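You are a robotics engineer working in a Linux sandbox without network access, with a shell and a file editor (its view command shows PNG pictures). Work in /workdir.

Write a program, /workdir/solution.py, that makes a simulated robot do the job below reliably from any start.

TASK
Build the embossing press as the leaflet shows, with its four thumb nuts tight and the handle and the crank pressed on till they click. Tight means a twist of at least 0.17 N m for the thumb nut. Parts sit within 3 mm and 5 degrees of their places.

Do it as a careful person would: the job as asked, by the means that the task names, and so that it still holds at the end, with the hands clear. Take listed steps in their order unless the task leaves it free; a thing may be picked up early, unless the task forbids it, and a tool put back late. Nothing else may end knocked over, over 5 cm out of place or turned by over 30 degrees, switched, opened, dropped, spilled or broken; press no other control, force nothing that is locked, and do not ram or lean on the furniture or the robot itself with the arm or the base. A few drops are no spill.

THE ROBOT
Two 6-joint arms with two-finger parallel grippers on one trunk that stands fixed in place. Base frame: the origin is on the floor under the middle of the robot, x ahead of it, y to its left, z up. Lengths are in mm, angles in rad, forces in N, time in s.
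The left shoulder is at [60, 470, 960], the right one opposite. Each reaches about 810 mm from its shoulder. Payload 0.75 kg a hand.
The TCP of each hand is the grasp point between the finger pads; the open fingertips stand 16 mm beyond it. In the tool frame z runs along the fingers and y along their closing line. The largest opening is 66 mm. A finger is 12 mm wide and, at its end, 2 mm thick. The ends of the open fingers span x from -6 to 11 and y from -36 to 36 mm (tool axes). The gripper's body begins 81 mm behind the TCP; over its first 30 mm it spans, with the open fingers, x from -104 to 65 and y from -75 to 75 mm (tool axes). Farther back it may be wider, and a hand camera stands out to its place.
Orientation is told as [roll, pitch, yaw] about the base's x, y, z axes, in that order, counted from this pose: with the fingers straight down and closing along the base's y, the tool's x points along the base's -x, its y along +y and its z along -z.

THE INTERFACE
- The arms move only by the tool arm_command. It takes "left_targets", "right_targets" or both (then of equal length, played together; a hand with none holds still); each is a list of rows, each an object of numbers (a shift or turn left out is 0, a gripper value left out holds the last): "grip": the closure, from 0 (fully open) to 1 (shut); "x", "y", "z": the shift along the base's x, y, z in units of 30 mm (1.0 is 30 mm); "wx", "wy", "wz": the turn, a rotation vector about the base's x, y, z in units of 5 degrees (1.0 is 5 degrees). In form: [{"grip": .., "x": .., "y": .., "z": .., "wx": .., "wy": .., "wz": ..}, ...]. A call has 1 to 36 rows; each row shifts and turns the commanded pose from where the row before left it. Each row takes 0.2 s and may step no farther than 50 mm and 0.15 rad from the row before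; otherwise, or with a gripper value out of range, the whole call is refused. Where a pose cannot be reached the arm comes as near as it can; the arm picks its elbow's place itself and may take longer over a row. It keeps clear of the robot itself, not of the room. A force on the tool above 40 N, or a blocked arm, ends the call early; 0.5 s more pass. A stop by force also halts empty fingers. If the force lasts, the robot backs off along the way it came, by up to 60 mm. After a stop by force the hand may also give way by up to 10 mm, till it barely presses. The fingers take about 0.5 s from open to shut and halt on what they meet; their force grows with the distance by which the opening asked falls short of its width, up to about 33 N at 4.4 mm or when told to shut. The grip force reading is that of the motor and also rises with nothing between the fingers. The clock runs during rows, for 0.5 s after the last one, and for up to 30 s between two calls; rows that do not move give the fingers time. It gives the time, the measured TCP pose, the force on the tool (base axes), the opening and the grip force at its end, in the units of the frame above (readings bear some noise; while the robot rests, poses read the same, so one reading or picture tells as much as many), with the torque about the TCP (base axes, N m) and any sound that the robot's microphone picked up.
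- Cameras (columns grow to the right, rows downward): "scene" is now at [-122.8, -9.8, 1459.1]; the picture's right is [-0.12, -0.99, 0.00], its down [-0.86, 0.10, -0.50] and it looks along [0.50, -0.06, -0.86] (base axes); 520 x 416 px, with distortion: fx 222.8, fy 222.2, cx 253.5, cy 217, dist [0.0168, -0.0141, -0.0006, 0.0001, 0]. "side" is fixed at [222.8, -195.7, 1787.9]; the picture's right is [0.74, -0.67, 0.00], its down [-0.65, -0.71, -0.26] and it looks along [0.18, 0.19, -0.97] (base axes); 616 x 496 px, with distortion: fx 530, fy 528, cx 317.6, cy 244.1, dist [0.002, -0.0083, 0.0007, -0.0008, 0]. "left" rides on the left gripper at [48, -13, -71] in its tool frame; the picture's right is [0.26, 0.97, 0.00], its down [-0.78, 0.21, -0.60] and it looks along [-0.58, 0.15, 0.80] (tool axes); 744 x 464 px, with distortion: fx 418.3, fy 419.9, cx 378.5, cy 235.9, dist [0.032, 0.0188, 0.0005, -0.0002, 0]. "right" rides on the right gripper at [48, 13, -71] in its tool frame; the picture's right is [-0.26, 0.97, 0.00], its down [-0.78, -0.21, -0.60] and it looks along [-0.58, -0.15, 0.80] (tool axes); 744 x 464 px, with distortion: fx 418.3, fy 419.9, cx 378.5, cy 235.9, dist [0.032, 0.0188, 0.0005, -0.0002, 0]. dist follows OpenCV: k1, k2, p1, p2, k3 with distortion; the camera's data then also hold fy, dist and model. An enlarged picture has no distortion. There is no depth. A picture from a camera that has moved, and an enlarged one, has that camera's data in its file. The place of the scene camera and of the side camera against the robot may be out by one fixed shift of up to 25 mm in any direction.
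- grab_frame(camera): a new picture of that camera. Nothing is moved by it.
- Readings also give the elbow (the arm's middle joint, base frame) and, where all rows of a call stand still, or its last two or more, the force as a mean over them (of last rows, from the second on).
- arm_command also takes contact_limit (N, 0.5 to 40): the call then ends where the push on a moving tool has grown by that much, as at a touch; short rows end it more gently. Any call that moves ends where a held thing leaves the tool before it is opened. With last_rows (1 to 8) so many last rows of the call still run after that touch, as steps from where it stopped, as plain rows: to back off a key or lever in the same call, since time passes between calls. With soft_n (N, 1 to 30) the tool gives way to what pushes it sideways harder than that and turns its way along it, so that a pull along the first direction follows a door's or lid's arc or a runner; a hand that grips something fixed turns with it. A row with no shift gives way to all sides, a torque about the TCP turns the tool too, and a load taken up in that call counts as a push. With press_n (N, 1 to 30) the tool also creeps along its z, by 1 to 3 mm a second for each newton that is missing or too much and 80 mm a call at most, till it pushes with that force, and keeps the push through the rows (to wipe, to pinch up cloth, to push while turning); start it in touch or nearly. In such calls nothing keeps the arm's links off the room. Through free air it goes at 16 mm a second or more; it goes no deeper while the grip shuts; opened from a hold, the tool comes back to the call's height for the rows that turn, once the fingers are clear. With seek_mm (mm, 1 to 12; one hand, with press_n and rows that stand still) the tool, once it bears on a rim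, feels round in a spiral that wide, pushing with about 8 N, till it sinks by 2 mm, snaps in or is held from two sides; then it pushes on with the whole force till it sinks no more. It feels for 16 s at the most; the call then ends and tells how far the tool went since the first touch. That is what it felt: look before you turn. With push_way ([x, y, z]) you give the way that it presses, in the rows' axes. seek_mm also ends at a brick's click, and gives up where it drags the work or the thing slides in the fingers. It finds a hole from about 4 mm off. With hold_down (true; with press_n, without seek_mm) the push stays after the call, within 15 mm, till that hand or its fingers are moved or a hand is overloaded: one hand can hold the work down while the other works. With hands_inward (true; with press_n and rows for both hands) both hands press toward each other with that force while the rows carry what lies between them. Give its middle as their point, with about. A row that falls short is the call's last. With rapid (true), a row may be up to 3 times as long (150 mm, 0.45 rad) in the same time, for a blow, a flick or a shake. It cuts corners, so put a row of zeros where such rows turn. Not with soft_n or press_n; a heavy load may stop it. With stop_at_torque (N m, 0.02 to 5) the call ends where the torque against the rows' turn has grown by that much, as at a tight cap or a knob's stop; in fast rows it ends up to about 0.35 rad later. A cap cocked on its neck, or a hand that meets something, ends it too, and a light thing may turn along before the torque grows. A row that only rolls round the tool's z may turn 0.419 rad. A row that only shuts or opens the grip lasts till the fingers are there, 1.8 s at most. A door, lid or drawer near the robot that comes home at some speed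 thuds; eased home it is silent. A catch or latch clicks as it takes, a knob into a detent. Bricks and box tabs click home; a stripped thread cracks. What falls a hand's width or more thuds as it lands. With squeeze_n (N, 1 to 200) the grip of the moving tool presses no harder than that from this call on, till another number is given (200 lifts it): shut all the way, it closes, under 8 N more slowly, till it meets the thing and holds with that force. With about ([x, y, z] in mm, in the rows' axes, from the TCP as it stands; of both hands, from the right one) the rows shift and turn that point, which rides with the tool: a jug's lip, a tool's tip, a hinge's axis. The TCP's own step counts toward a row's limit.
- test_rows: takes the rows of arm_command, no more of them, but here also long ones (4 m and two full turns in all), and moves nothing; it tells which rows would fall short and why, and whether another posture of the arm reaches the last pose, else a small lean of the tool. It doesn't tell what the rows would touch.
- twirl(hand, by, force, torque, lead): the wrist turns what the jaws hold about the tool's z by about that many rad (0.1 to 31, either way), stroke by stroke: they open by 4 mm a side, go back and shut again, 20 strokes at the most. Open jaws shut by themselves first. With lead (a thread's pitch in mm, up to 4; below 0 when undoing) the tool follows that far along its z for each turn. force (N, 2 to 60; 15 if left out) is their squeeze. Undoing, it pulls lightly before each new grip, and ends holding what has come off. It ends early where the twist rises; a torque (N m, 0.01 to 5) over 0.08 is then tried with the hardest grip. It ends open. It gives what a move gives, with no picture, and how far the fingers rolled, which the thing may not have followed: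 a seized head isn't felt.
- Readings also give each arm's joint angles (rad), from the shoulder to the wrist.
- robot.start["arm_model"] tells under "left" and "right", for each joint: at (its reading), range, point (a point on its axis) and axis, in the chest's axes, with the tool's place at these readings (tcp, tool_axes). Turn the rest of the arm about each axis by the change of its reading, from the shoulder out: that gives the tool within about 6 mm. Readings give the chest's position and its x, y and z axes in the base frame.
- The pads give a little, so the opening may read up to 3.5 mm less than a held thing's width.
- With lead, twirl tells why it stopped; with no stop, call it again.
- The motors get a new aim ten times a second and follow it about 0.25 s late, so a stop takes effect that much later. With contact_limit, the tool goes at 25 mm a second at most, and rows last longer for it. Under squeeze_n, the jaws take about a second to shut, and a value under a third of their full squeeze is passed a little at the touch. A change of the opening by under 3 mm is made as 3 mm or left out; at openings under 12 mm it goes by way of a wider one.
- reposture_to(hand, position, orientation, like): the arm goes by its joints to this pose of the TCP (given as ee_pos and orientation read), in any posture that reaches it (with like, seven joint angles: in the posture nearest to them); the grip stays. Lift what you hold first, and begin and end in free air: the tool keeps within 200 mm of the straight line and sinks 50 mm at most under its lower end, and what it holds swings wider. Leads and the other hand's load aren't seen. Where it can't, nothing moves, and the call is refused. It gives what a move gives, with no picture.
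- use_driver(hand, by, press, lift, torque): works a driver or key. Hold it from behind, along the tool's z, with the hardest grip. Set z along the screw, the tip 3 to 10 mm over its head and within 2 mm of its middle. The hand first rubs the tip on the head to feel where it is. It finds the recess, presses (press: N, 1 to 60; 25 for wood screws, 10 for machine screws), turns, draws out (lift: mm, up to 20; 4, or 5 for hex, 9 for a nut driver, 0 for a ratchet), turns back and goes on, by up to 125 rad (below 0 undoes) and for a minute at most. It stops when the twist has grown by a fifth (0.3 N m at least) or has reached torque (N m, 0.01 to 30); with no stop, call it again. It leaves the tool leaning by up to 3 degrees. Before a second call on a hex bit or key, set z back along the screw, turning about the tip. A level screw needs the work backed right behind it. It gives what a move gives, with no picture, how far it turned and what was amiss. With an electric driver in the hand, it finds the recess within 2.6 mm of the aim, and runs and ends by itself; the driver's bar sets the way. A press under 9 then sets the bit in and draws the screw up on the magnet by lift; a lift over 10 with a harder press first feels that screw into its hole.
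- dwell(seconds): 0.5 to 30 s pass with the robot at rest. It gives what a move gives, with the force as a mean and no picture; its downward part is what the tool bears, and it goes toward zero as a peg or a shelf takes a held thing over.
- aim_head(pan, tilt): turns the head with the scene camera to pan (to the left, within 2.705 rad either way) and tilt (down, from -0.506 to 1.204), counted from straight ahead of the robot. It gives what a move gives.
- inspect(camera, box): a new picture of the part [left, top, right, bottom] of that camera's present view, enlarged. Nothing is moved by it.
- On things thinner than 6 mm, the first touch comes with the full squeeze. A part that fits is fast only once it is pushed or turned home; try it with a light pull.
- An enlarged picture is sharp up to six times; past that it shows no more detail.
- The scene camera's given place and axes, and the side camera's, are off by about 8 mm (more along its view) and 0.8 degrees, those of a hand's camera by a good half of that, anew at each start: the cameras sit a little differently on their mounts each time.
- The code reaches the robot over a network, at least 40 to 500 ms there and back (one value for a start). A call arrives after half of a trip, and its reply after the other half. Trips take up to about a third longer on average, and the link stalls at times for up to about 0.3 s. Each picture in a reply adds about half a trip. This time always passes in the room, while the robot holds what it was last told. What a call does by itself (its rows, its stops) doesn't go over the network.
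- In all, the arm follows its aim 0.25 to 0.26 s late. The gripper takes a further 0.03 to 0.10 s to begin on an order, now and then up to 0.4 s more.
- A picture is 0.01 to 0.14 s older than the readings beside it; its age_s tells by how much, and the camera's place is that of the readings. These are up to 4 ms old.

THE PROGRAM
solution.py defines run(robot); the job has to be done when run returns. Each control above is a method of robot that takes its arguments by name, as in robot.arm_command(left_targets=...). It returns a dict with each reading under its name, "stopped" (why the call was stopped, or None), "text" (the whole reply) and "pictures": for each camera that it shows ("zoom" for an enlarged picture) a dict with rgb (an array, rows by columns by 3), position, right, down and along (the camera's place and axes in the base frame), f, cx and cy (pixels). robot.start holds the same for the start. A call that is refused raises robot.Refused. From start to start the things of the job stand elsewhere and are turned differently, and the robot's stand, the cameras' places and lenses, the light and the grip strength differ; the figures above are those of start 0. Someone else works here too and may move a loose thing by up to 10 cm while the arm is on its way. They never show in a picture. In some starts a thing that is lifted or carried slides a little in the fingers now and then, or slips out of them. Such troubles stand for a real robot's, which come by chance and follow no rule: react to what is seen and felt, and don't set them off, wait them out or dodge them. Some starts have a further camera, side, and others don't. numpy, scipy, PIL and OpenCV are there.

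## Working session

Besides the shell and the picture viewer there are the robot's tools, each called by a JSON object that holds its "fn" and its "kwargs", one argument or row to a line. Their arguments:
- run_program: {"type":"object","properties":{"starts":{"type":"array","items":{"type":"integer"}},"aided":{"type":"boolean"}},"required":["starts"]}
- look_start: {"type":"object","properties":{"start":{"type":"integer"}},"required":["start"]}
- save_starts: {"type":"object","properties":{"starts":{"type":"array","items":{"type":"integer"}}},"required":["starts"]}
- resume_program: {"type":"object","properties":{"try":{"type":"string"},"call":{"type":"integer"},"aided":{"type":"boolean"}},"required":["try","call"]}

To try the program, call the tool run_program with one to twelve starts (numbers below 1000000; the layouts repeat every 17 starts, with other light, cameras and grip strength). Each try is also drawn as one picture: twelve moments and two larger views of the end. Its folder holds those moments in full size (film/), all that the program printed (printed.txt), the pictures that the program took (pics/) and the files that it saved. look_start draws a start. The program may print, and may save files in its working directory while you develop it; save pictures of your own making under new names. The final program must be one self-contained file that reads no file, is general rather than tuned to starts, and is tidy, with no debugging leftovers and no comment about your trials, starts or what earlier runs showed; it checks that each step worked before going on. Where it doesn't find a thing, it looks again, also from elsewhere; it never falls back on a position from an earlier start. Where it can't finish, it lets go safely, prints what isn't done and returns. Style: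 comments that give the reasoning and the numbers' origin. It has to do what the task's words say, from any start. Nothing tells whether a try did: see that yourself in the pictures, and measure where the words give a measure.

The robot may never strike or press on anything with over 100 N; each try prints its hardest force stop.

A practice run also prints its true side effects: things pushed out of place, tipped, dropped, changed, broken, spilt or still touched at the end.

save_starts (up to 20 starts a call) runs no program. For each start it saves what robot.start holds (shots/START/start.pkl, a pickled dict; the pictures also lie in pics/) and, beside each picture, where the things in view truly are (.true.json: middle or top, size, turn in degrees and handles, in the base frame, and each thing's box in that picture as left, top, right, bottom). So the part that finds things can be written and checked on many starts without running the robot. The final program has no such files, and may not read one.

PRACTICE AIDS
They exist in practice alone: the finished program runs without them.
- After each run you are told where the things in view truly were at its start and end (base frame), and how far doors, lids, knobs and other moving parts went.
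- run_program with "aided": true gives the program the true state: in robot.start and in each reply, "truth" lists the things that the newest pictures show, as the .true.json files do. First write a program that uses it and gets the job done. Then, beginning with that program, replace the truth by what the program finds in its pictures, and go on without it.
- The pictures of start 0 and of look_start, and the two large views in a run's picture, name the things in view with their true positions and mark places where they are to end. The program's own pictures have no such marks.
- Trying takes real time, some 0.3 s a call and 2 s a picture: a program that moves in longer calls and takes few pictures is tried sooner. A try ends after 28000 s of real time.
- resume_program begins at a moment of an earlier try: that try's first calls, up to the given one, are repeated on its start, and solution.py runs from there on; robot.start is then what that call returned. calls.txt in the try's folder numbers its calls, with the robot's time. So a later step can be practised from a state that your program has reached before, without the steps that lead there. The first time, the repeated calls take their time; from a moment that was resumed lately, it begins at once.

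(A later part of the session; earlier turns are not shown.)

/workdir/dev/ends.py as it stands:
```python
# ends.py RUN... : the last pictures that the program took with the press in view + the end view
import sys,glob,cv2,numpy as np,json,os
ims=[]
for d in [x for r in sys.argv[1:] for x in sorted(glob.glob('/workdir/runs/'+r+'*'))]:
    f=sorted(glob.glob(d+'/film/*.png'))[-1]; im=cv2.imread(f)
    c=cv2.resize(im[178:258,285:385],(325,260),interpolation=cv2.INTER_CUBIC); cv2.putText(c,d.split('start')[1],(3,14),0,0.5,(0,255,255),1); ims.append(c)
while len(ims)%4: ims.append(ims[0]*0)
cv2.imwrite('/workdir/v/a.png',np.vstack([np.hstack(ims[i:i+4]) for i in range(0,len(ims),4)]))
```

{"fn": "run_program", "kwargs": {
  "starts": [79,52,40,66,87,54]
}}

```text
start 79: the program ran to its end; ended at 3605 s after 2181 calls; force stops 0; side effects: none; picture: runs/061_start79/film.png
truly, at the start (base frame, mm): press base middle [502.0, -17.0, 795.0], turned 122.0 degrees; side frame middle [653.0, 342.0, 782.0], turned -90.0 degrees; side frame middle [653.0, 284.0, 782.0], turned -90.0 degrees; bronze bearing block middle [567.0, 343.0, 760.0], turned -90.0 degrees; bronze bearing block middle [543.0, 283.0, 760.0], turned 2.0 degrees; bronze bearing block middle [567.0, 219.0, 760.0], turned -90.0 degrees; bronze bearing block middle [578.0, 166.0, 760.0], turned -57.0 degrees; pressure pad middle [501.0, 343.0, 751.0], turned -90.0 degrees; pressure pad middle [501.0, 281.0, 751.0], turned -90.0 degrees; plain steel roller middle [676.0, -335.0, 762.0], turned 0.0 degrees; ribbed brass roller middle [620.0, -326.0, 762.0], turned 0.0 degrees; feed plate middle [406.0, -273.0, 764.0], turned 28.0 degrees; feed plate middle [440.0, -475.0,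 760.0], turned -4.0 degrees; gear guard middle [653.0, 220.0, 784.0], turned -90.0 degrees; top bridge middle [541.0, -330.0, 759.0], turned -90.0 degrees; thumb nut middle [439.0, 343.0, 753.0], turned -90.0 degrees
truly, at the end (base frame, mm): press base middle [439.0, 13.0, 795.0], turned -137.0 degrees; side frame middle [481.0, 52.0, 792.0], turned -138.0 degrees; side frame middle [383.0, -38.0, 792.0], turned -137.0 degrees; bronze bearing block middle [383.0, -38.0, 776.0], turned -137.0 degrees; bronze bearing block middle [481.0, 53.0, 804.0], turned 42.0 degrees; bronze bearing block middle [482.0, 52.0, 776.0], turned -138.0 degrees; bronze bearing block middle [383.0, -37.0, 804.0], turned -138.0 degrees; pressure pad middle [383.0, -37.0, 823.0], turned -138.0 degrees; pressure pad middle [482.0, 52.0, 823.0], turned -138.0 degrees; plain steel roller middle [430.0, 4.0, 784.0], turned 132.0 degrees; ribbed brass roller middle [436.0, 12.0, 812.0], turned -48.0 degrees; feed plate middle [406.0, 36.0, 776.0], turned -138.0 degrees; feed plate middle [459.0, -22.0, 776.0], turned 42.0 degrees; gear guard middle [497.0, 66.0, 794.0], turned -137.0 degrees; top bridge middle [433.0, 6.0, 833.0], turned -137.0 degrees; thumb nut middle [402.0, -57.0, 844.0], turned -80.0 degrees
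Next: the base.
Next: the side frames.
Next: the steel roller with its blocks.
Setback: stopped in row 7 (left hand): the held thing left the tool; the commanded pose is now the measured one.
Next: the brass roller with its blocks.
Next: the pads.
Next: the guard and the feed plates.
Setback: the left arm doesn't reach.
Next: the bridge.
Next: the thumb nuts.
Next: the crank.
Setback: the crank has slid in the fingers.
Setback: the left arm doesn't reach.
Setback: the crank has slid in the fingers.
Setback: the crank has slid in the fingers.
Setback: the left arm doesn't reach.
Setback: the crank has slid in the fingers.
Setback: the left arm doesn't reach.
Setback: the crank has slid in the fingers.
Setback: the crank has slid in the fingers.
Setback: the crank has slid in the fingers.
Next: the handle.
Setback: there is no way to take the handle.
The press is built.

start 52: the program ran to its end; ended at 2626 s after 1938 calls; force stops 0; side effects: none; picture: runs/061_start52/film.png
truly, at the start (base frame, mm): press base middle [580.0, -70.0, 795.0], turned -90.0 degrees; side frame middle [659.0, 300.0, 782.0], turned -90.0 degrees; side frame middle [659.0, 242.0, 782.0], turned -90.0 degrees; bronze bearing block middle [594.0, 293.0, 760.0], turned -177.0 degrees; bronze bearing block middle [573.0, 239.0, 760.0], turned -90.0 degrees; bronze bearing block middle [572.0, 177.0, 760.0], turned -90.0 degrees; bronze bearing block middle [479.0, 35.0, 754.0], turned -134.0 degrees; pressure pad middle [526.0, 293.0, 751.0], turned -158.0 degrees; pressure pad middle [507.0, 240.0, 751.0], turned -90.0 degrees; plain steel roller middle [668.0, -394.0, 762.0], turned -5.0 degrees; ribbed brass roller middle [613.0, -379.0, 762.0], turned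 -5.0 degrees; feed plate middle [445.0, -307.0, 766.0], turned -95.0 degrees; feed plate middle [435.0, -430.0, 766.0], turned -95.0 degrees; gear guard middle [658.0, 177.0, 784.0], turned -90.0 degrees; top bridge middle [534.0, -377.0, 759.0], turned -95.0 degrees; thumb nut middle [445.0, 302.0, 753.0], turned -90.0 degrees
truly, at the end (base frame, mm): press base middle [466.0, -50.0, 795.0], turned -136.0 degrees; side frame middle [508.0, -10.0, 792.0], turned -136.0 degrees; side frame middle [411.0, -102.0, 792.0], turned -136.0 degrees; bronze bearing block middle [508.0, -10.0, 776.0], turned -136.0 degrees; bronze bearing block middle [508.0, -9.0, 804.0], turned -136.0 degrees; bronze bearing block middle [411.0, -103.0, 776.0], turned -136.0 degrees; bronze bearing block middle [411.0, -102.0, 804.0], turned -136.0 degrees; pressure pad middle [508.0, -10.0, 823.0], turned -136.0 degrees; pressure pad middle [412.0, -101.0, 823.0], turned -136.0 degrees; plain steel roller middle [457.0, -58.0, 784.0], turned 134.0 degrees; ribbed brass roller middle [463.0, -52.0, 812.0], turned -46.0 degrees; feed plate middle [433.0, -27.0, 776.0], turned -136.0 degrees; feed plate middle [487.0, -84.0, 776.0], turned 44.0 degrees; gear guard middle [522.0, 5.0, 794.0], turned -137.0 degrees; top bridge middle [459.0, -56.0, 833.0], turned -136.0 degrees; thumb nut middle [489.0, 9.0, 844.0], turned 107.0 degrees
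Next: the base.
Next: the side frames.
Next: the steel roller with its blocks.
Setback: the steel roller isn't where it should be.
Next: the brass roller with its blocks.
Next: the pads.
Next: the guard and the feed plates.
Next: the bridge.
Next: the thumb nuts.
Setback: stopped in row 3 (right hand): the held thing left the tool; the commanded pose is now the measured one.
Setback: the nut isn't where it should be.
Setback: the left arm doesn't reach.
Next: the crank.
Next: the handle.
The press is built.

start 40: the program ran to its end; ended at 3475 s after 1863 calls; force stops 0; side effects: none; picture: runs/061_start40/film.png
truly, at the start (base frame, mm): press base middle [480.0, -58.0, 795.0], turned -125.0 degrees; side frame middle [602.0, 352.0, 782.0], turned -88.0 degrees; side frame middle [605.0, 294.0, 782.0], turned -88.0 degrees; bronze bearing block middle [516.0, 350.0, 760.0], turned -88.0 degrees; bronze bearing block middle [519.0, 288.0, 760.0], turned -88.0 degrees; bronze bearing block middle [516.0, 242.0, 760.0], turned -57.0 degrees; bronze bearing block middle [443.0, 97.0, 754.0], turned -55.0 degrees; pressure pad middle [451.0, 347.0, 751.0], turned -88.0 degrees; pressure pad middle [453.0, 285.0, 751.0], turned -88.0 degrees; plain steel roller middle [627.0, -332.0, 762.0], turned 3.0 degrees; ribbed brass roller middle [571.0, -326.0, 762.0], turned 3.0 degrees; feed plate middle [395.0, -277.0, 766.0], turned -87.0 degrees; feed plate middle [401.0, -401.0, 766.0], turned -87.0 degrees; gear guard middle [607.0, 230.0, 784.0], turned -88.0 degrees; top bridge middle [492.0, -334.0, 759.0], turned -87.0 degrees; thumb nut middle [389.0, 345.0, 753.0], turned -88.0 degrees
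truly, at the end (base frame, mm): press base middle [428.0, 1.0, 795.0], turned -138.0 degrees; side frame middle [470.0, 40.0, 792.0], turned -137.0 degrees; side frame middle [372.0, -49.0, 792.0], turned -138.0 degrees; bronze bearing block middle [372.0, -49.0, 804.0], turned -137.0 degrees; bronze bearing block middle [470.0, 41.0, 804.0], turned -137.0 degrees; bronze bearing block middle [372.0, -50.0, 776.0], turned -137.0 degrees; bronze bearing block middle [471.0, 40.0, 776.0], turned 43.0 degrees; pressure pad middle [372.0, -49.0, 823.0], turned -137.0 degrees; pressure pad middle [470.0, 41.0, 823.0], turned 43.0 degrees; plain steel roller middle [419.0, -7.0, 784.0], turned 133.0 degrees; ribbed brass roller middle [425.0, 0.0, 812.0], turned -47.0 degrees; feed plate middle [448.0, -34.0, 776.0], turned 42.0 degrees; feed plate middle [395.0, 24.0, 776.0], turned 43.0 degrees; gear guard middle [486.0, 54.0, 794.0], turned -138.0 degrees; top bridge middle [423.0, -4.0, 833.0], turned -138.0 degrees; thumb nut middle [355.0, -30.0, 844.0], turned 144.0 degrees
Next: the base.
Next: the side frames.
Next: the steel roller with its blocks.
Setback: the steel roller snags on its way down.
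Next: the brass roller with its blocks.
Next: the pads.
Setback: the pad doesn't sit.
Next: the guard and the feed plates.
Next: the bridge.
Next: the thumb nuts.
Setback: the fingers missed the nut.
Setback: the nut lies otherwise than it seemed.
Next: the crank.
Next: the handle.
Setback: the left arm doesn't reach.
The press is built.

start 66: the program ran to its end; ended at 2639 s after 1731 calls; force stops 0; side effects: none; picture: runs/061_start66/film.png
truly, at the start (base frame, mm): press base middle [431.0, -12.0, 795.0], turned 76.0 degrees; side frame middle [545.0, 347.0, 782.0], turned -91.0 degrees; side frame middle [544.0, 289.0, 782.0], turned -91.0 degrees; bronze bearing block middle [459.0, 349.0, 760.0], turned -91.0 degrees; bronze bearing block middle [458.0, 287.0, 760.0], turned -91.0 degrees; bronze bearing block middle [457.0, 225.0, 760.0], turned -91.0 degrees; bronze bearing block middle [456.0, 163.0, 760.0], turned -91.0 degrees; pressure pad middle [393.0, 350.0, 751.0], turned -91.0 degrees; pressure pad middle [392.0, 288.0, 751.0], turned -91.0 degrees; plain steel roller middle [561.0, -305.0, 762.0], turned -1.0 degrees; ribbed brass roller middle [505.0, -294.0, 762.0], turned -1.0 degrees; feed plate middle [342.0, -301.0, 766.0], turned -89.0 degrees; feed plate middle [343.0, -424.0, 764.0], turned 17.0 degrees; gear guard middle [543.0, 225.0, 784.0], turned -91.0 degrees; top bridge middle [425.0, -296.0, 759.0], turned -91.0 degrees; thumb nut middle [331.0, 351.0, 753.0], turned -91.0 degrees
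truly, at the end (base frame, mm): press base middle [423.0, -16.0, 795.0], turned -129.0 degrees; side frame middle [376.0, -75.0, 792.0], turned 51.0 degrees; side frame middle [459.0, 29.0, 792.0], turned -129.0 degrees; bronze bearing block middle [375.0, -75.0, 804.0], turned 51.0 degrees; bronze bearing block middle [459.0, 30.0, 804.0], turned -129.0 degrees; bronze bearing block middle [459.0, 30.0, 776.0], turned -129.0 degrees; bronze bearing block middle [376.0, -75.0, 776.0], turned -128.0 degrees; pressure pad middle [376.0, -74.0, 823.0], turned 52.0 degrees; pressure pad middle [459.0, 30.0, 823.0], turned 51.0 degrees; plain steel roller middle [415.0, -25.0, 784.0], turned -39.0 degrees; ribbed brass roller middle [421.0, -18.0, 812.0], turned -39.0 degrees; feed plate middle [448.0, -47.0, 776.0], turned -129.0 degrees; feed plate middle [387.0, 1.0, 776.0], turned 51.0 degrees; gear guard middle [472.0, 46.0, 794.0], turned -128.0 degrees; top bridge middle [417.0, -23.0, 833.0], turned 51.0 degrees; thumb nut middle [438.0, 45.0, 844.0], turned 153.0 degrees
Next: the base.
Next: the side frames.
Setback: the frame isn't where it should be.
Next: the steel roller with its blocks.
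Next: the brass roller with its blocks.
Next: the pads.
Next: the guard and the feed plates.
Next: the bridge.
Next: the thumb nuts.
Next: the crank.
Next: the handle.
Setback: the left arm doesn't reach.
The press is built.

start 87: the program ran to its end; ended at 2756 s after 1718 calls; force stops 0; side effects: none; picture: runs/061_start87/film.png
truly, at the start (base frame, mm): press base middle [444.0, -70.0, 795.0], turned -177.0 degrees; side frame middle [553.0, 292.0, 782.0], turned -90.0 degrees; side frame middle [553.0, 234.0, 782.0], turned -90.0 degrees; bronze bearing block middle [467.0, 293.0, 760.0], turned -90.0 degrees; bronze bearing block middle [467.0, 231.0, 760.0], turned -90.0 degrees; bronze bearing block middle [450.0, 170.0, 760.0], turned -168.0 degrees; bronze bearing block middle [467.0, 107.0, 760.0], turned -90.0 degrees; pressure pad middle [401.0, 293.0, 751.0], turned -90.0 degrees; pressure pad middle [385.0, 204.0, 751.0], turned 163.0 degrees; plain steel roller middle [580.0, -401.0, 762.0], turned -1.0 degrees; ribbed brass roller middle [524.0, -391.0, 762.0], turned -1.0 degrees; feed plate middle [315.0, -305.0, 764.0], turned -132.0 degrees; feed plate middle [314.0, -454.0, 764.0], turned 33.0 degrees; gear guard middle [553.0, 170.0, 784.0], turned -90.0 degrees; top bridge middle [444.0, -394.0, 759.0], turned -91.0 degrees; thumb nut middle [339.0, 293.0, 753.0], turned -90.0 degrees
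truly, at the end (base frame, mm): press base middle [395.0, -52.0, 795.0], turned -130.0 degrees; side frame middle [432.0, -8.0, 792.0], turned -130.0 degrees; side frame middle [346.0, -109.0, 792.0], turned -130.0 degrees; bronze bearing block middle [432.0, -7.0, 804.0], turned -130.0 degrees; bronze bearing block middle [346.0, -109.0, 804.0], turned -130.0 degrees; bronze bearing block middle [433.0, -8.0, 776.0], turned -130.0 degrees; bronze bearing block middle [346.0, -110.0, 776.0], turned -130.0 degrees; pressure pad middle [433.0, -8.0, 823.0], turned -131.0 degrees; pressure pad middle [346.0, -109.0, 823.0], turned -131.0 degrees; plain steel roller middle [387.0, -62.0, 784.0], turned -40.0 degrees; ribbed brass roller middle [392.0, -54.0, 812.0], turned -40.0 degrees; feed plate middle [360.0, -34.0, 776.0], turned -131.0 degrees; feed plate middle [419.0, -85.0, 776.0], turned 49.0 degrees; gear guard middle [446.0, 8.0, 794.0], turned -130.0 degrees; top bridge middle [389.0, -59.0, 833.0], turned 49.0 degrees; thumb nut middle [366.0, -126.0, 844.0], turned -46.0 degrees
Next: the base.
Next: the side frames.
Next: the steel roller with its blocks.
Next: the brass roller with its blocks.
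Next: the pads.
Setback: the pad doesn't sit.
Next: the guard and the feed plates.
Next: the bridge.
Next: the thumb nuts.
Next: the crank.
Next: the handle.
The press is built.

start 54: the program ran to its end; ended at 2046 s after 1326 calls; force stops 0; side effects: none; picture: runs/061_start54/film.png
truly, at the start (base frame, mm): press base middle [468.0, -57.0, 795.0], turned -83.0 degrees; side frame middle [547.0, 339.0, 782.0], turned -89.0 degrees; side frame middle [549.0, 281.0, 782.0], turned -89.0 degrees; bronze bearing block middle [461.0, 338.0, 760.0], turned -89.0 degrees; bronze bearing block middle [463.0, 276.0, 760.0], turned -89.0 degrees; bronze bearing block middle [473.0, 227.0, 760.0], turned 93.0 degrees; bronze bearing block middle [375.0, 86.0, 754.0], turned 44.0 degrees; pressure pad middle [395.0, 337.0, 751.0], turned -89.0 degrees; pressure pad middle [397.0, 275.0, 751.0], turned -89.0 degrees; plain steel roller middle [577.0, -330.0, 762.0], turned -1.0 degrees; ribbed brass roller middle [521.0, -319.0, 762.0], turned -1.0 degrees; feed plate middle [349.0, -257.0, 766.0], turned -91.0 degrees; feed plate middle [337.0, -453.0, 764.0], turned -57.0 degrees; gear guard middle [550.0, 216.0, 784.0], turned -89.0 degrees; top bridge middle [442.0, -322.0, 759.0], turned -91.0 degrees; thumb nut middle [333.0, 336.0, 753.0], turned -89.0 degrees
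truly, at the end (base frame, mm): press base middle [353.0, -15.0, 795.0], turned -113.0 degrees; side frame middle [323.0, -85.0, 792.0], turned 67.0 degrees; side frame middle [374.0, 38.0, 792.0], turned 67.0 degrees; bronze bearing block middle [374.0, 39.0, 804.0], turned 67.0 degrees; bronze bearing block middle [322.0, -85.0, 804.0], turned -112.0 degrees; bronze bearing block middle [323.0, -85.0, 776.0], turned 67.0 degrees; bronze bearing block middle [375.0, 39.0, 776.0], turned -113.0 degrees; pressure pad middle [375.0, 38.0, 823.0], turned 67.0 degrees; pressure pad middle [323.0, -84.0, 823.0], turned 68.0 degrees; plain steel roller middle [348.0, -27.0, 784.0], turned -23.0 degrees; ribbed brass roller middle [350.0, -18.0, 812.0], turned -23.0 degrees; feed plate middle [313.0, -8.0, 776.0], turned -113.0 degrees; feed plate middle [385.0, -38.0, 776.0], turned -113.0 degrees; gear guard middle [383.0, 57.0, 794.0], turned -113.0 degrees; top bridge middle [349.0, -24.0, 833.0], turned 67.0 degrees; thumb nut middle [351.0, 48.0, 844.0], turned 76.0 degrees
Next: the base.
Next: the side frames.
Next: the steel roller with its blocks.
Next: the brass roller with its blocks.
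Next: the pads.
Next: the guard and the feed plates.
Next: the bridge.
Next: the thumb nuts.
Next: the crank.
Next: the handle.
The press is built.
```

```bash
cd /workdir; awk '$1>=1560 && $1<=2080 {printf "%s%s ", $1,substr($4,1,1)}' runs/061_start79/calls.txt | sed 's/[0-9]*a /./g; s/i [0-9]*i /ii/g; s/[0-9]*r /r/g; s/i /i/g' ; sed -i 's/im\[178:258,285:385\],(325,260)/im[172:262,275:385],(216,177)/; s/%4/%6/; s/i+4/i+6/; s/len(ims),4/len(ims),6/' dev/ends.py; python dev/ends.py 061
```

```text
1560i....1565ii..1569ii..1573ii.........1584ii.....1591ii.....1598ii.......1607i........1616i.......1624i.........1634i......1641i.............1655i...............1671i...............1687ii..1691i......1698i..1701i.......1709i..1712i.........1722i.....1728ii..1732i..1735i.......1743i.1745i......1752i..1755i..1758i........1767i.1769i......1776i...1780ii..1784i..1787i.......1795i.1797i........1806i...1810ii..1814i..1817i.......1825i.1827i......1834i..1837i..1840i.......1848i.1850i......1857i...1861ii..1865i...1869i.......1877i.1879i.....1885i..1888i..1891i.......1899i.1901i.....1907i...1911ii..1915i..1918i.......1926i.1928i.....1934i..r.1939ii..1943i...1947i.......1955i.1957i.....1963i...1967ii..1971i..1974i.......1982i.1984i......1991i...1995ii........2005ii...2010ii.2013ii.......2022ii.........2033ii.....2040ii..2044i.............r.2060i..................2079i.
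```

View /workdir/v/a.png

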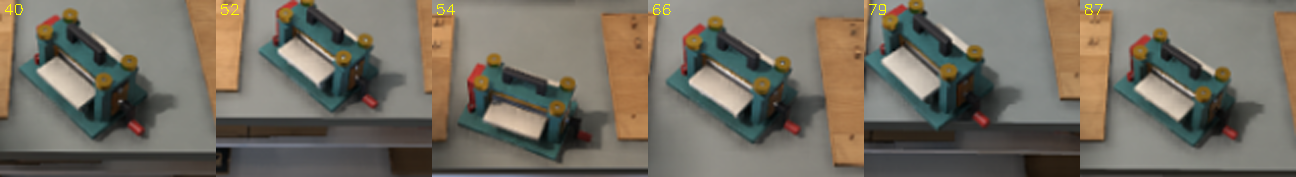

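```bash
cd /workdir; ls; cmp solution.py final_061.py && echo same; wc -l src/*.py; grep -n "has slid" src/*.py; grep -n "range(11)" src/*.py
```

```text
dev
final_060.py
final_061.py
pics
runs
shots
solution.py
src
src_045
src_046
src_047
src_050
src_055
src_058
src_060
src_061
start0
v
same
   245 src/a_geom.py
   134 src/b_shapes.py
   341 src/c_vision.py
    72 src/d_chain.py
   116 src/e_belief.py
   230 src/f_arm.py
   124 src/g_sight.py
   152 src/h_survey.py
   338 src/i_plan.py
   416 src/j_hands.py
   148 src/k_base.py
   240 src/l_fit.py
   216 src/m_job.py
  2772 total
src/l_fit.py:137:            raise Trouble(f"the {part.kind} has slid in the fingers")
src/l_fit.py:172:                raise Trouble(f"the {part.kind} has slid in the fingers")
src/l_fit.py:234:        for self.setbacks in range(11):
```

```bash
cd /workdir; cat src/l_fit.py
```

```text
# ----------------------------------------------------------------------------------------------
# Fitting a part. The fits have about 0.7 mm of play, so both hands' cameras watch: the holding
# hand's from behind the part, the other's from the side.
# ----------------------------------------------------------------------------------------------

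OVERTRAVEL = 3.0        # the arm gives about 1 mm a newton, so this is a light push
# Turns in which a part may also go in: a roller in any, and a feed plate as far as its pins' play allows.
ROLLS = [turn(X * angle * DEG) for angle in (0, -20, 20, -40, 40, -60, 60)]
ENTRIES = {"steel roller": ROLLS, "brass roller": ROLLS,
           "feed plate": [half @ turn(X * angle * DEG) for half in HALF_TURNS for angle in (0, -4, 4)]}

# Long parts rock in the fingers when one end snags, this far from their middle, so the arm doesn't feel it.
ROCKING = {"steel roller": 54, "brass roller": 54, "bridge": STUD_X}


class Seat:
    """Where a part belongs: at an offset from one guide, or midway between two. It comes in against
    the way, shifted by the berth till it is near, meets the guides at the entry height, hugs one side
    of them if told to, and is let go short of home, by up to the slack more."""

    def __init__(self, kind, guides, offset, entry, short=0.0, slack=2.8, way=Z, facing=ORIGIN, hug=ORIGIN,
                 berth=ORIGIN):
        self.kind, self.guides, self.offset, self.entry = kind, guides, np.array(offset, float), entry
        self.short, self.slack, self.way, self.facing, self.hug, self.berth = short, slack, way, facing, hug, berth
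        self.part, self.snaps = None, kind in ("handle", "crank")

    def at(self, height):
        mouths = np.array([apply(guide.T, self.offset + self.way * self.entry) for guide in self.guides])
        along = mouths[-1] - mouths[0] + 1e-3 * self.guides[0].T[:3, 0]
        return flat_pose(*mouths.mean(0), np.arctan2(along[1], along[0])) @ pose(self.way * (height - self.entry))

    @property
    def outward(self):
        return self.at(0)[:3, :3] @ self.way

    @property
    def hover(self):
        """A height at which the part is clear of the whole press."""
        bottom = apply(self.at(0), corners_of(SHAPES[self.kind]))[:, 2].min()
        return 14 + (TABLE + STUD_TOP - bottom if self.way is Z else self.entry + 6)

    @property
    def height(self):
        return (self.part.T - self.at(0))[:3, 3] @ self.outward

    @property
    def aside(self):
        return norm(np.cross((self.part.T - self.at(0))[:3, 3], self.outward))

    @property
    def tilt(self):
        if "roller" in self.kind:
            return abs(self.part.T[2, 0])
        return np.arccos(min(self.part.T[:3, :3] @ self.way @ self.outward, 1))

    @property
    def lagging_end(self):
        """The height of the part's higher end."""
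        return self.height + ROCKING.get(self.kind, 0) * self.tilt

    @property
    def is_guided(self):
        return self.height < self.entry - (6 if self.kind in ROCKING or self.snaps else 3.5) and not self.is_beside

    @property
    def is_beside(self):
        return self.aside > 5

    def astray(self, T):
        """How far the part's holes and guiding edges, some way out from its middle, are beside those of pose T."""
        keys = 0.7 * corners_of(self.part.solids) * (1 - self.way) * (self.way is Z)
        return norm(np.cross(apply(T, keys) - apply(self.part.T, keys), self.outward)).max()


class Fitter(Bench):
    def study(self, arm, seat, *moves):
        """Look at the seat and its part with both hands' cameras. Tells whether the part was seen."""
        marks = [part for part in self.parts if part.holder is self.base and part is not seat.part
                 and (part.kind in ("frame", "guard", "bridge") or part in seat.guides)]
        for mark in (self.base, *marks):
            self.belief.unsettle(mark, NUDGED / (4 if mark in (self.base, *seat.guides) else 16))
        self.belief.unsettle(seat.part, moves[0])
        region = np.r_[seat.part.corners, apply(seat.at(seat.entry / 2), corners_of(seat.part.solids))]
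        views = [arm.other.camera.look(region, 25), arm.camera.look(region, 35)]
        if not self.see(views, self.base, STILL, SHOVED, riders=sorted(marks, key=lambda mark: mark in seat.guides)):
            self.check_base(arm.other, STILL, SHOVED)
        return self.see(views, seat.part, STILL, *moves[1:])

    def stand_by(self, arm, seat, tools, anew=False):
        """Bring the other hand's camera to bear on the seat, clear of the poses that this arm will take."""
        arm.busy = True
        self.watch(arm.other, seat.at(seat.entry)[:3, 3], [seat.part, *seat.guides],
                   seat.at(0)[:3, :3] @ seat.facing, arm.postures(np.array(tools))[0], anew)
        arm.busy = False

    def insert(self, arm, seat, turned):
        part, beside = seat.part, ORIGIN
        axes, end = seat.at(0)[:3, :3], seat.short or -OVERTRAVEL
        # A push from below bends the arm away from its shoulder. That slides a part off the near rim
        # into its guides, but wedges it on their far side; so it is led along the near side.
        near = unit(apply(inv(seat.at(0)), arm.chain.shoulder) * (1, 1, 0)) * seat.way[2]

        def goal(height, sway=ORIGIN):
            lead = seat.hug + 1.2 * near * Y if height < seat.entry - 8 else 0.7 * near
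            lead = seat.berth if height > seat.entry + 10 else lead
            return seat.at(height) @ pose(beside + lead + sway) @ turned @ inv(part.local)

        def wiggle(top, force):
            """Go down criss-cross through the middle, so that the part slips off an edge that it stands on."""
            ways = np.array([rot(seat.way * 2.7 * (row // 2)) @ Y for row in range(18)] + [ORIGIN])
            tools = [goal(height, 1.5 * way) for height, way in zip(np.linspace(top, max(top - 6, end), 19), ways)]
            arm.play(arm.postures(np.array(tools), arm.q)[0], free=False, push=force * ways @ axes.T)

        def astray(height):
            return seat.astray(goal(height) @ part.local)

        def look():
            if not self.study(arm, seat, *SLIPS):
                raise Trouble(f"the {part.kind} doesn't show in the fingers")

        def centre(height, within):
            """Each move ends about 0.6 mm off at random, so it is repeated till one ends well."""
            for _ in range(6 if height > seat.entry else 2):
                arm.slide(goal(height), pitch=5)
                if astray(height) < within and arm.miss(goal(height)) < 0.8 + within:
                    break

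        def stand_by(anew):
            self.stand_by(arm, seat, [goal(seat.entry), goal(0), backed(goal(0), 60)], anew)
            look()

        self.travel(arm, shifted(goal(seat.hover), 12 * Z * (seat.way is X)))       # the crank ends 3 mm over the table
        stand_by(anew=False)
        if hand_room(self.obstacles(part), goal(seat.short), arm.opening + 2) < -4:
            raise Trouble(f"the {part.kind} has slid in the fingers")
        if seat.hover >= seat.entry + 20:
            for height in np.linspace(seat.hover - 6, seat.entry + 8, 2 + int(seat.hover - seat.entry - 14) // 20):
                centre(height, 1.5)
                if seat.height > height + 7:
                    raise Trouble(f"the {part.kind} snags on its way down")
            look()
        height, riddles = seat.entry + 3.5, 0
        for attempt in range(12):
            if attempt % 2 and seat.is_guided:
                wiggle(seat.height, force=2.5)      # the arm is too soft sideways to overcome the friction otherwise
            else:
                if attempt:
                    arm.slide(shifted(arm.T, (height - seat.height) * seat.outward), pitch=2.5, free=False)
                if attempt in (4, 8):       # one camera judges poorly how far away things are
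                    stand_by(anew=True)
                centre(height, 0.6)
                look()
                if astray(height) > 0.8 and height > seat.entry:
                    centre(height, 0.6)
                if attempt % 2:
                    wiggle(height - 2, force=0)
            # A snag shows as a lag of the arm. Further in, rubbing adds to that, and a stretched arm lags by itself.
            for height in np.r_[np.arange(height - 9, end + 2, -12), end]:
                hugs = height == end and seat.is_guided
                arm.slide(goal(height), pitch=2.5, free=False, push=axes @ seat.hug * hugs)
                if part.kind in ROCKING and height > seat.entry - 10:
                    look()
                if seat.is_beside or seat.lagging_end > height + (6.5 if seat.is_guided else 3) + attempt / 3:
                    break
            look()
            drops_home = attempt > 1 and not seat.snaps and seat.is_guided and seat.lagging_end < 7.5
            if (seat.lagging_end < seat.short + seat.slack and not seat.is_beside) or drops_home:
                return
            if attempt > 3 and arm.slip > 7:
                raise Trouble(f"the {part.kind} has slid in the fingers")
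            # If it snags although it looks centred, the pictures mislead: feel round in a widening spiral.
            riddles += astray(height) < 1.1
            beside = rot(seat.way * 2.4 * riddles) @ Y * 0.55 * np.sqrt(max(riddles - 1, 0))
            height = max(seat.height, seat.entry * seat.is_beside) + 3.5
        raise Trouble(f"the {part.kind} doesn't go in")

    def sits(self, arm, seat, *moves):
        """Whether the part, which has been let go at its seat, is in it."""
        if not self.study(arm, seat, *moves):
            self.lose(seat.part)
        highest, steepest = (seat.entry - 1.5, 8 * DEG) if seat.snaps else (1.5, 4 * DEG)
        return -8 < seat.lagging_end < highest and seat.tilt < steepest and seat.aside < 2.5

    def mount(self, seat):
        """Bring a part into its seat, from wherever an earlier attempt has left it."""
        self.find_lost("base")
        if seat.part and seat.part.holder not in self.arms and seat.aside < 10:
            arm = min(self.arms, key=lambda a: norm(a.chain.shoulder - seat.at(0)[:3, 3]))
            if seat.part.holder is not self.base:       # it fell right over its seat
                self.belief.put(seat.part, seat.at(0), NUDGED, self.base)
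            seat.part.lost = False
            self.look_down(arm, seat.part.middle, 220, self.chance.uniform(-1, 1))
            self.stand_by(arm, seat, [arm.T])
            with suppress(Trouble):
                if self.sits(arm, seat, SLIPS[0], spread(1, 4, 5, 3), spread(4, seat.entry / 2, 10, 8)):
                    return
        self.find_lost(seat.kind)
        parts = [arm.held for arm in self.arms if arm.held] or [seat.part]
        if parts == [None]:
            parts = [part for part in self.of_kind(seat.kind) if part.holder is None]
        likes = ENTRIES.get(seat.kind) or LIKE.get(seat.kind, [np.eye(4)])
        goals = [Halt(seat.at(seat.short) @ like, seat.outward * (seat.hover - seat.short), spare=2) for like in likes]
        arm, halt = self.fetch(parts, goals)
        seat.part = arm.held
        self.insert(arm, seat, likes[goals.index(halt)])
        self.belief.put(seat.part, seat.at(seat.height * seat.snaps), spread(0.6, 0.2, 0.3, 0.8), self.base)
        self.let_go(arm)
        if not self.sits(arm, seat, SLIPS[0] * 9 * seat.snaps, spread(1, 4, 5, 3)):
            raise Trouble(f"the {seat.kind} doesn't sit")

    def recover(self):
        """After a setback: take the strain off, note a part that has fallen, and draw the hands clear."""
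        for arm in self.arms:
            part, has_turned = arm.held, arm.grip_changed
            arm.busy, arm.width = False, arm.opening
            if part and arm.opening < 4:
                self.belief.put(part, part.T, SHOVED)
                part.lost, arm.held = True, None
            with suppress(Trouble):
                arm.relax()
                if arm.held:
                    on_shaft = part.kind == "crank" and norm(apply(inv(self.base.T), part.T[:3, 3]) - (92, 0, 44)) < 12
                    self.lift(arm, self.base.T[:3, 0] if on_shaft else Z)
                    if has_turned or not self.glance(arm.camera, part, *SLIPS):
                        self.set_aside(arm)
                elif arm.opening < WIDEST - 5:
                    self.let_go(arm)
        if self.base and not any(arm.held for arm in self.arms):
            self.base.lost = True       # close views may have been matched to a press that has moved

    def persist(self, step, *arguments):
        for self.setbacks in range(11):
            try:
                return step(*arguments)
            except Trouble as trouble:
                print(f"Setback: {trouble}.")
            self.recover()
        return step(*arguments)
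```

```bash
cd /workdir; cat src/i_plan.py
```

```text
# ----------------------------------------------------------------------------------------------
# Moving about without touching anything, and finding places to look from.
# ----------------------------------------------------------------------------------------------

# The robot's own deck, its shoulders with the upper arms over them, and the wall on the right.
ROOM = [box((-200, 185), (-700, 700), (500, 835), "black", pitch=60),
        *[rod(Z, (60, side * 470, 0), (750, 1200), 65, "black", pitch=20) for side in SIDES],
        box((-200, 1000), (-900, -625), (500, 1600), "white", pitch=60)]
# A hand as a few balls (middle and radius), which is enough to keep the two arms apart.
HAND_BALLS = np.array([(3, 0, -10, 38), (0, 0, -55, 60), (0, 45, -100, 50), (0, -45, -100, 50), (-70, 0, -110, 55),
                       (45, 0, -90, 45), (0, 0, -160, 55)], float)
NUDGED, SHOVED = spread(0.4, 0.02, 0.02, 0.25), spread(3, 0.05, 0.05, 2.5)     # of a thing that stands level
NOWHERE = -1e4 * Z      # where a missing part is kept, out of everything's way


def cloud(solids, every=1):
    """Balls (middle and radius) along the solids' edges and the rods' axes."""
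    clouds = [solid.edges[::every, [0, 1, 2, 12]] for solid in solids]
    for solid, dots in zip(solids, clouds):
        if len(dots) and dots[-1, 3] > 3:       # so that they don't bulge out of a rod's ends
            dots[:, 3] = np.clip(depth_in([solid], dots[:, :3]), 0, dots[:, 3])
    return np.concatenate(clouds)


def gap(solids, T, points):
    """The least distance (negative: overlap) between solids at pose T and a cloud, up to 25 mm."""
    local, least = apply(inv(T), points[:, :3]), 25.0
    for solid in solids:
        near = ((local > solid.corners.min(0) - 40) & (local < solid.corners.max(0) + 40)).all(1)
        if near.any():
            least = min(least, (-depth_in([solid], local[near]) - points[near, 3]).min())
    return least


class Obstacles:
    def __init__(self, solids):
        self.solids, self.points = solids, cloud(solids, 2)
        self.lows, self.highs = (np.array([end(s.corners, 0) for s in solids]) for end in (np.min, np.max))

    def clearance(self, movers, T):
        """How near the movers, given in the axes of T, come to these solids or the table."""
        points = cloud(movers, 2)
        points[:, :3] = apply(T, points[:, :3])
        low, high = points[:, :3].min(0) - 40, points[:, :3].max(0) + 40
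        near = itertools.compress(self.solids, ((self.highs > low) & (self.lows < high)).all(1))
        return min(apply(T, corners_of(movers))[:, 2].min() - TABLE, gap(near, np.eye(4), points),
                   gap(movers, T, self.points[((self.points[:, :3] > low) & (self.points[:, :3] < high)).all(1)]))


def balls(arm, q):
    T, joints, _ = arm.chain.links(q + arm.zeros)
    limbs = np.r_[np.linspace(joints[1], joints[2], 5), np.linspace(joints[2], joints[4], 7)]
    return np.r_[np.c_[apply(T, HAND_BALLS[:, :3]), HAND_BALLS[:, 3]], np.c_[limbs, np.full(len(limbs), 55)]]


def apart(first, second):
    return (norm(first[:, None, :3] - second[:, :3]) - first[:, None, 3] - second[:, 3]).min()


def backed(T, distance):
    return T @ pose(-Z * distance)


def lean_of(T):
    return np.arccos(np.clip(-T[..., 2, 2], -1, 1))


def inward(arm, T):
    return unit((arm.chain.shoulder - apply(T, arm.chain.wrist_in_tool)) * (1, 1, 0))


def within_reach(arm, T):
    """The pose, moved toward the shoulder or away from it as far as is needed to reach it."""
    poses = np.array([shifted(T, inward(arm, T) * d) for d in sorted(range(-100, 200, 10), key=abs)])
    return poses[np.argmax(arm.postures(poses)[1] > 0.02)]


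def strain(q, room):
    """A cost for postures that are poor for fine moves: near an end, the forearm rolled over, the wrist bent back."""
    cramped = 10 * np.maximum(0.3 - room, 0) + 40 * np.maximum(0.15 - room, 0)
    return np.where(room > 0.025, cramped + 2 * np.maximum(np.abs(q[..., 3]) - 1.6, 0) + 2 * (q[..., 4] < 0), np.inf)


def sweep(arm, start, end):
    """Postures that go by the joints from one posture to another, at some 170 mm a second."""
    far = norm(arm.chain.pose(end)[:3, 3] - arm.chain.pose(start)[:3, 3])
    return list(np.linspace(start, end, int(max(far / 35, np.abs(end - start).max() / 0.13)) + 2))


class Mover(Survey):
    def __init__(self, robot):
        super().__init__(robot)
        self.vouched = None     # the part that has just been found again
        self.chance = np.random.default_rng(0)

    def obstacles(self, *but):
        return Obstacles([s for part in self.parts if part not in (self.table, *but) for s in part.body] + ROOM)

    def route(self, arm, goal, opening):
        """The clearest way to the goal, and by how many mm it lacks room: direct if that is free,
        else rising first and coming down at the end, else also drawing in toward the shoulder."""
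        movers = fingers(opening) + PALM + (placed(arm.held.solids, arm.held.local) if arm.held else [])
        obstacles, others = self.obstacles(arm.held), balls(arm.other, arm.other.q)

        def room(q):
            return min(obstacles.clearance(movers, arm.pose_at(q)), apart(balls(arm, q), others))

        last = arm.postures(goal)[0]
        ends = [(arm.T[:3, 3], room(arm.q) - 1.5), (goal[:3, 3], room(last) - 1.5)]
        low, high = sorted((arm.T[2, 3], goal[2, 3]))
        best = (np.inf, None)

        def way_out(q, height, pull):
            T, path = arm.pose_at(q), [q]
            over = within_reach(arm, shifted(T, Z * (height - T[2, 3]))) if T[2, 3] < height else T
            inner = within_reach(arm, shifted(over, pull * inward(arm, over)))
            for start, end in ((T, over), (over, inner)):       # through a straight wrist, only the joints' way leads
                if norm(start[:3, 3] - end[:3, 3]) > 1 and arm.reaches(end, 0):
                    path += arm.line(path[-1], end, pitch=22) or sweep(arm, path[-1], arm.postures(end)[0])
            return path

        for pull, height in itertools.product((0, 120, 240), (low, high + 25, high + 70, high + 120, high + 190)):
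            up, down = way_out(arm.q, height, pull), way_out(last, height, pull)
            path, lack = up[1:-1] + sweep(arm, up[-1], down[-1]) + down[::-1], 0
            # A moving arm trails and cuts corners, so it wants 18 mm of room except near the two ends.
            for q in path:
                place = arm.pose_at(q)[:3, 3]
                lack = max(lack, min(18, *(slack + 0.15 * norm(place - end) for end, slack in ends)) - room(q))
                if lack >= best[0]:
                    break
            else:
                best = (lack, path)
            if lack == 0:
                break
        return best

    def travel(self, arm, goal, opening=None):
        """Bring the tool to a pose through free air; the other arm makes way if need be."""
        if not arm.reaches(goal, 0.0):
            raise NoWay(f"the {arm.name} arm doesn't reach")
        other, widest = arm.other, max(arm.opening, opening or 0)
        if apart(balls(arm, arm.postures(goal)[0]), balls(other, other.q)) < 15:
            self.park(other)
        lack, path = self.route(arm, goal, widest)
        if lack > 6 and not other.busy and self.base is not None:
            arm.busy, was_busy = True, arm.busy
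            with suppress(NoWay):
                self.park(other)
            arm.busy = was_busy
            lack, path = self.route(arm, goal, widest)
        if lack > 13:
            raise NoWay(f"the {arm.name} arm has no free way")
        arm.follow(path, opening)
        if not arm.aligned:
            arm.align()

    def park(self, arm):
        """Beside the head camera's view of the table, and high above all that is on it."""
        goal = pose((315, arm.side * 400, 1080), DOWN)
        if arm.busy:
            raise NoWay("the arms are in each other's way")
        if arm.miss(goal) > 20:
            self.travel(arm, goal)

    def eye_poses(self, arm, point):
        """Tool poses all round from which the hand's camera looks at the point between its open fingers."""
        rolls = np.array([turn(Z * roll * DEG) @ turn(-X * 0.15) @ inv(arm.camera.local) for roll in range(0, 360, 15)])
        for distance, elevation, azimuth in itertools.product((260, 320, 400), (22, 34, 48), range(0, 360, 15)):
            along = rot(Z * azimuth * DEG) @ rot(Y * elevation * DEG) @ X
            right = unit(np.cross(along, Z))
            poses = pose(point - distance * along, np.c_[right, np.cross(along, right), along]) @ rolls
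            costs = strain(*arm.postures(poses)) + 2 * lean_of(poses)
            if costs.min() < 2.6:
                yield poses[costs.argmin()]

    def watch(self, arm, point, things, facing, shun, anew):
        """Put the hand's camera where it sees most of the things, along the facing direction and across the
        other hand's line of sight (anew: also across its own), and clear of the other arm's coming postures."""
        other, camera = arm.other, arm.camera
        obstacles, hand = self.obstacles(), fingers(WIDEST) + PALM
        others = np.concatenate([balls(other, q) for q in (other.q, *shun)])
        scored = []
        for T in self.eye_poses(arm, point):
            q = arm.postures(T)[0]
            if T[2, 3] < TABLE + 60 or apart(balls(arm, q), others) < 30 or obstacles.clearance(hand, T) < 20:
                continue
            lens = Pinhole(T @ camera.local, camera.f, camera.centre, camera.size)
            sight = unit(point - lens.eye)
            score = (0.6 * abs(sight @ facing) - 0.5 * abs(sight @ unit(point - other.camera.T[:3, 3])) + 0.4 * sight[2]
                     - 3 * anew * (sight @ unit(point - camera.T[:3, 3])) ** 2
                     - 0.04 * np.abs(q - arm.q).max() - norm(point - lens.eye) / 600)
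            scored.append((score, T, lens))
        working = other.pose_at(shun[0])
        blinds = placed(fingers(other.opening) + PALM, working) + ROOM[:1]
        screens = [blinds + [s for p in self.parts if p is not thing and p.kind not in GROUND for s in p.body]
                   for thing in things]
        things = [Thing(t.kind, working @ t.local) if t.holder is other else t for t in things]

        def worth(score, _, lens):
            shares = [len(Outline(lens, t.solids, t.T, near_sight(lens, s, t.corners), 10 ** 6).points)
                      / len(cloud(t.solids)) for t, s in zip(things, screens)]
            return score + 2.5 * np.mean(np.sqrt(shares))

        for _, goal, _ in sorted(sorted(scored, key=lambda s: -s[0])[:30], key=lambda s: -worth(*s)):
            with suppress(NoWay):
                return self.travel(arm, goal, WIDEST)
        raise NoWay(f"the {arm.name} hand finds no place to look from")

    def look_down(self, arm, point, distance, roll=0.0, lean=0.0):
        """Put the hand's camera over the point, the hand leaning no more than its reach asks."""
        outward = point - arm.chain.shoulder
        obstacles = self.obstacles()
        for angle in np.arange(lean, 1.2, 0.1):
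            T = pose(axes=rot(Z * np.arctan2(outward[1], outward[0])) @ rot(-Y * angle) @ DOWN @ rot(Z * roll))
            T = shifted(T, point - apply(T @ arm.camera.local, distance * unit((0, -0.15, 1))))
            if arm.reaches(T, 0.15) and obstacles.clearance(fingers(WIDEST) + PALM, T) > 20:
                return self.travel(arm, T, WIDEST)
        raise NoWay(f"the {arm.name} hand finds no place to look from")

    def tiles(self):
        """The workplace in three overlapping pictures of about 1 mm a pixel."""
        return [self.head.look(np.array([(500, y + side * 285, TABLE) for side in SIDES])) for y in (270, -50, -370)]

    def place_camera(self, arm):
        """A right fit to the open fingers also fits them nearly shut; if it doesn't, another backdrop is tried."""
        for yaw, pitch in itertools.product((0, 0.4, -0.4), (1.1, 1.4)):
            self.travel(arm, pose((520, arm.side * 330, 1180), rot(yaw * Z) @ rot(-pitch * Y) @ DOWN))
            before = self.belief.state()
            for opening in (WIDEST, 20):
                arm.grip(opening)
                view = arm.camera.look()
                misfit = self.see_fingers(arm, view)
            if misfit < 3:
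                arm.camera.gains = white_balance(view.rgb)
                return
            self.belief.restore(before)
        raise Trouble(f"the {arm.name} hand's camera doesn't show its fingers")

    def survey(self):
        """Calibrate the hands' cameras, and find everything with the head's."""
        for arm in self.arms:
            arm.align()
            self.place_camera(arm)
            arm.grip(WIDEST)
            self.park(arm)
        self.robot.aim_head(pan=0.0, tilt=0.9)
        picture = self.robot.grab_frame(camera="scene")["pictures"]["scene"]
        self.head = Camera(self.robot, "scene", picture, camera_pose(picture))
        self.belief.add(self.head, spread(14, 16, 0.6, 0.6))        # the task's shift of 25 mm, and its mount's error
        self.head.gains = white_balance(picture["rgb"])
        tiles, wide = self.tiles(), self.head.look(np.r_[WORKPLACE, WORKPLACE[2:] + Z * 300])
        for views in (tiles[1:2], tiles, [wide]):
            self.take_stock(views, {"base": 1})
        if not self.parts:
            raise Trouble("the base isn't in sight")
        self.base = self.parts[0]
        self.furniture(tiles, wide)
        for views, rests in ((tiles[::2], 1), (tiles, 5)):
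            self.take_stock(views, KIT, rests)
        for kind, count in KIT.items():     # what is hidden now is looked for when its turn comes
            for _ in range(count - len(self.of_kind(kind))):
                self.new_part(kind, shifted(self.trays[0].T, NOWHERE)).lost = True

    def calibrate(self):
        """Views of the base from several postures tell the joints' zero errors."""
        self.find_lost("base")
        for arm in self.arms:
            for roll, lean in ((0, 0), (1.2, 0.3), (-1.2, 0)):
                self.look_down(arm, apply(self.base.T, Z * 30), 290, roll, lean)
                self.check_base(arm)
            self.park(arm)

    def check_base(self, arm, *moves):
        if not self.see([arm.camera.look()], self.base, *moves):
            self.lose(self.base)

    def lose(self, part):
        part.lost = True
        raise Trouble(f"the {part.kind} isn't where it should be")

    def refind(self, part):
        """Look for a part that may not be where it was thought to be."""
        for arm in self.arms:
            self.park(arm)
        if part.misses > 1 or not (part.middle[2] > TABLE and self.glance(self.head, part, NUDGED)):
            self.hunt(part, np.r_[part.middle[:2], TABLE + 20])
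        part.lost, self.vouched = False, part

    def hunt(self, part, was):
        """Search for the part on the table and trays, then on top of the other things. One view can
        mislead, so a find counts only if another bears it out; failing that, a near miss is tried."""
        def forget():
            self.belief.put(part, pose(was + NOWHERE), np.eye(6))

        forget()
        doubtful = []
        for self.heap in (None, self.obstacles(*self.of_kind("leaflet")))[:1 + (part is not self.base)]:
            for views in self.searching_views(was):
                for _ in range(3):
                    found = self.best_found(views, part.kind, 1, 5, part)
                    if not found or sum(norm(apply(found[0][1], middle_of(part.solids)) - place) < 25
                                        for _, place, _ in doubtful) > (8 if self.heap else 3):
                        break
                    self.adopt(part, *found[0])
                    views = self.from_above(part.middle, 280)
                    quality = max((self.fit(view, part).quality for view in views), default=0)
                    if quality > CONVINCING.get(part.kind, 0.73) + 0.03 and self.see(views, part):
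                        return
                    doubtful.append((quality, part.middle, part.T))
                    forget()
        quality, _, T = max(doubtful, key=lambda find: find[0], default=(0, None, None))
        if quality < CONVINCING.get(part.kind, 0.73) - 0.11:
            raise Trouble(f"the {part.kind} is nowhere to be seen")
        self.belief.put(part, T, self.leeway(part.solids, T, 5, 5))

    def from_above(self, point, distance=360):
        arm = min(self.arms, key=lambda a: norm(a.chain.shoulder - point) + 1000 * (a.held is not None))
        with suppress(Trouble):
            self.look_down(arm, point, distance, self.chance.uniform(-1, 1), self.chance.uniform(0, 0.5))
            return [arm.camera.look()]
        return []

    def searching_views(self, place):
        """Round the place, all over the table, then with the hands' cameras behind the press and the tall parts."""
        for look in (lambda: [self.head.look(place[None], 130)], self.tiles):
            for arm in self.arms:
                self.park(arm)
            yield look()
        behind = [apply(tray_.T, (70, side * 70, 20)) for tray_ in self.trays for side in SIDES]
        for point in (place, np.r_[self.base.T[:2, 3] + (110, 0), TABLE], *behind):
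            yield self.from_above(point)

    def find_lost(self, kind):
        for part in self.parts:
            if part.lost and part.kind in ("base", kind):
                self.refind(part)
```

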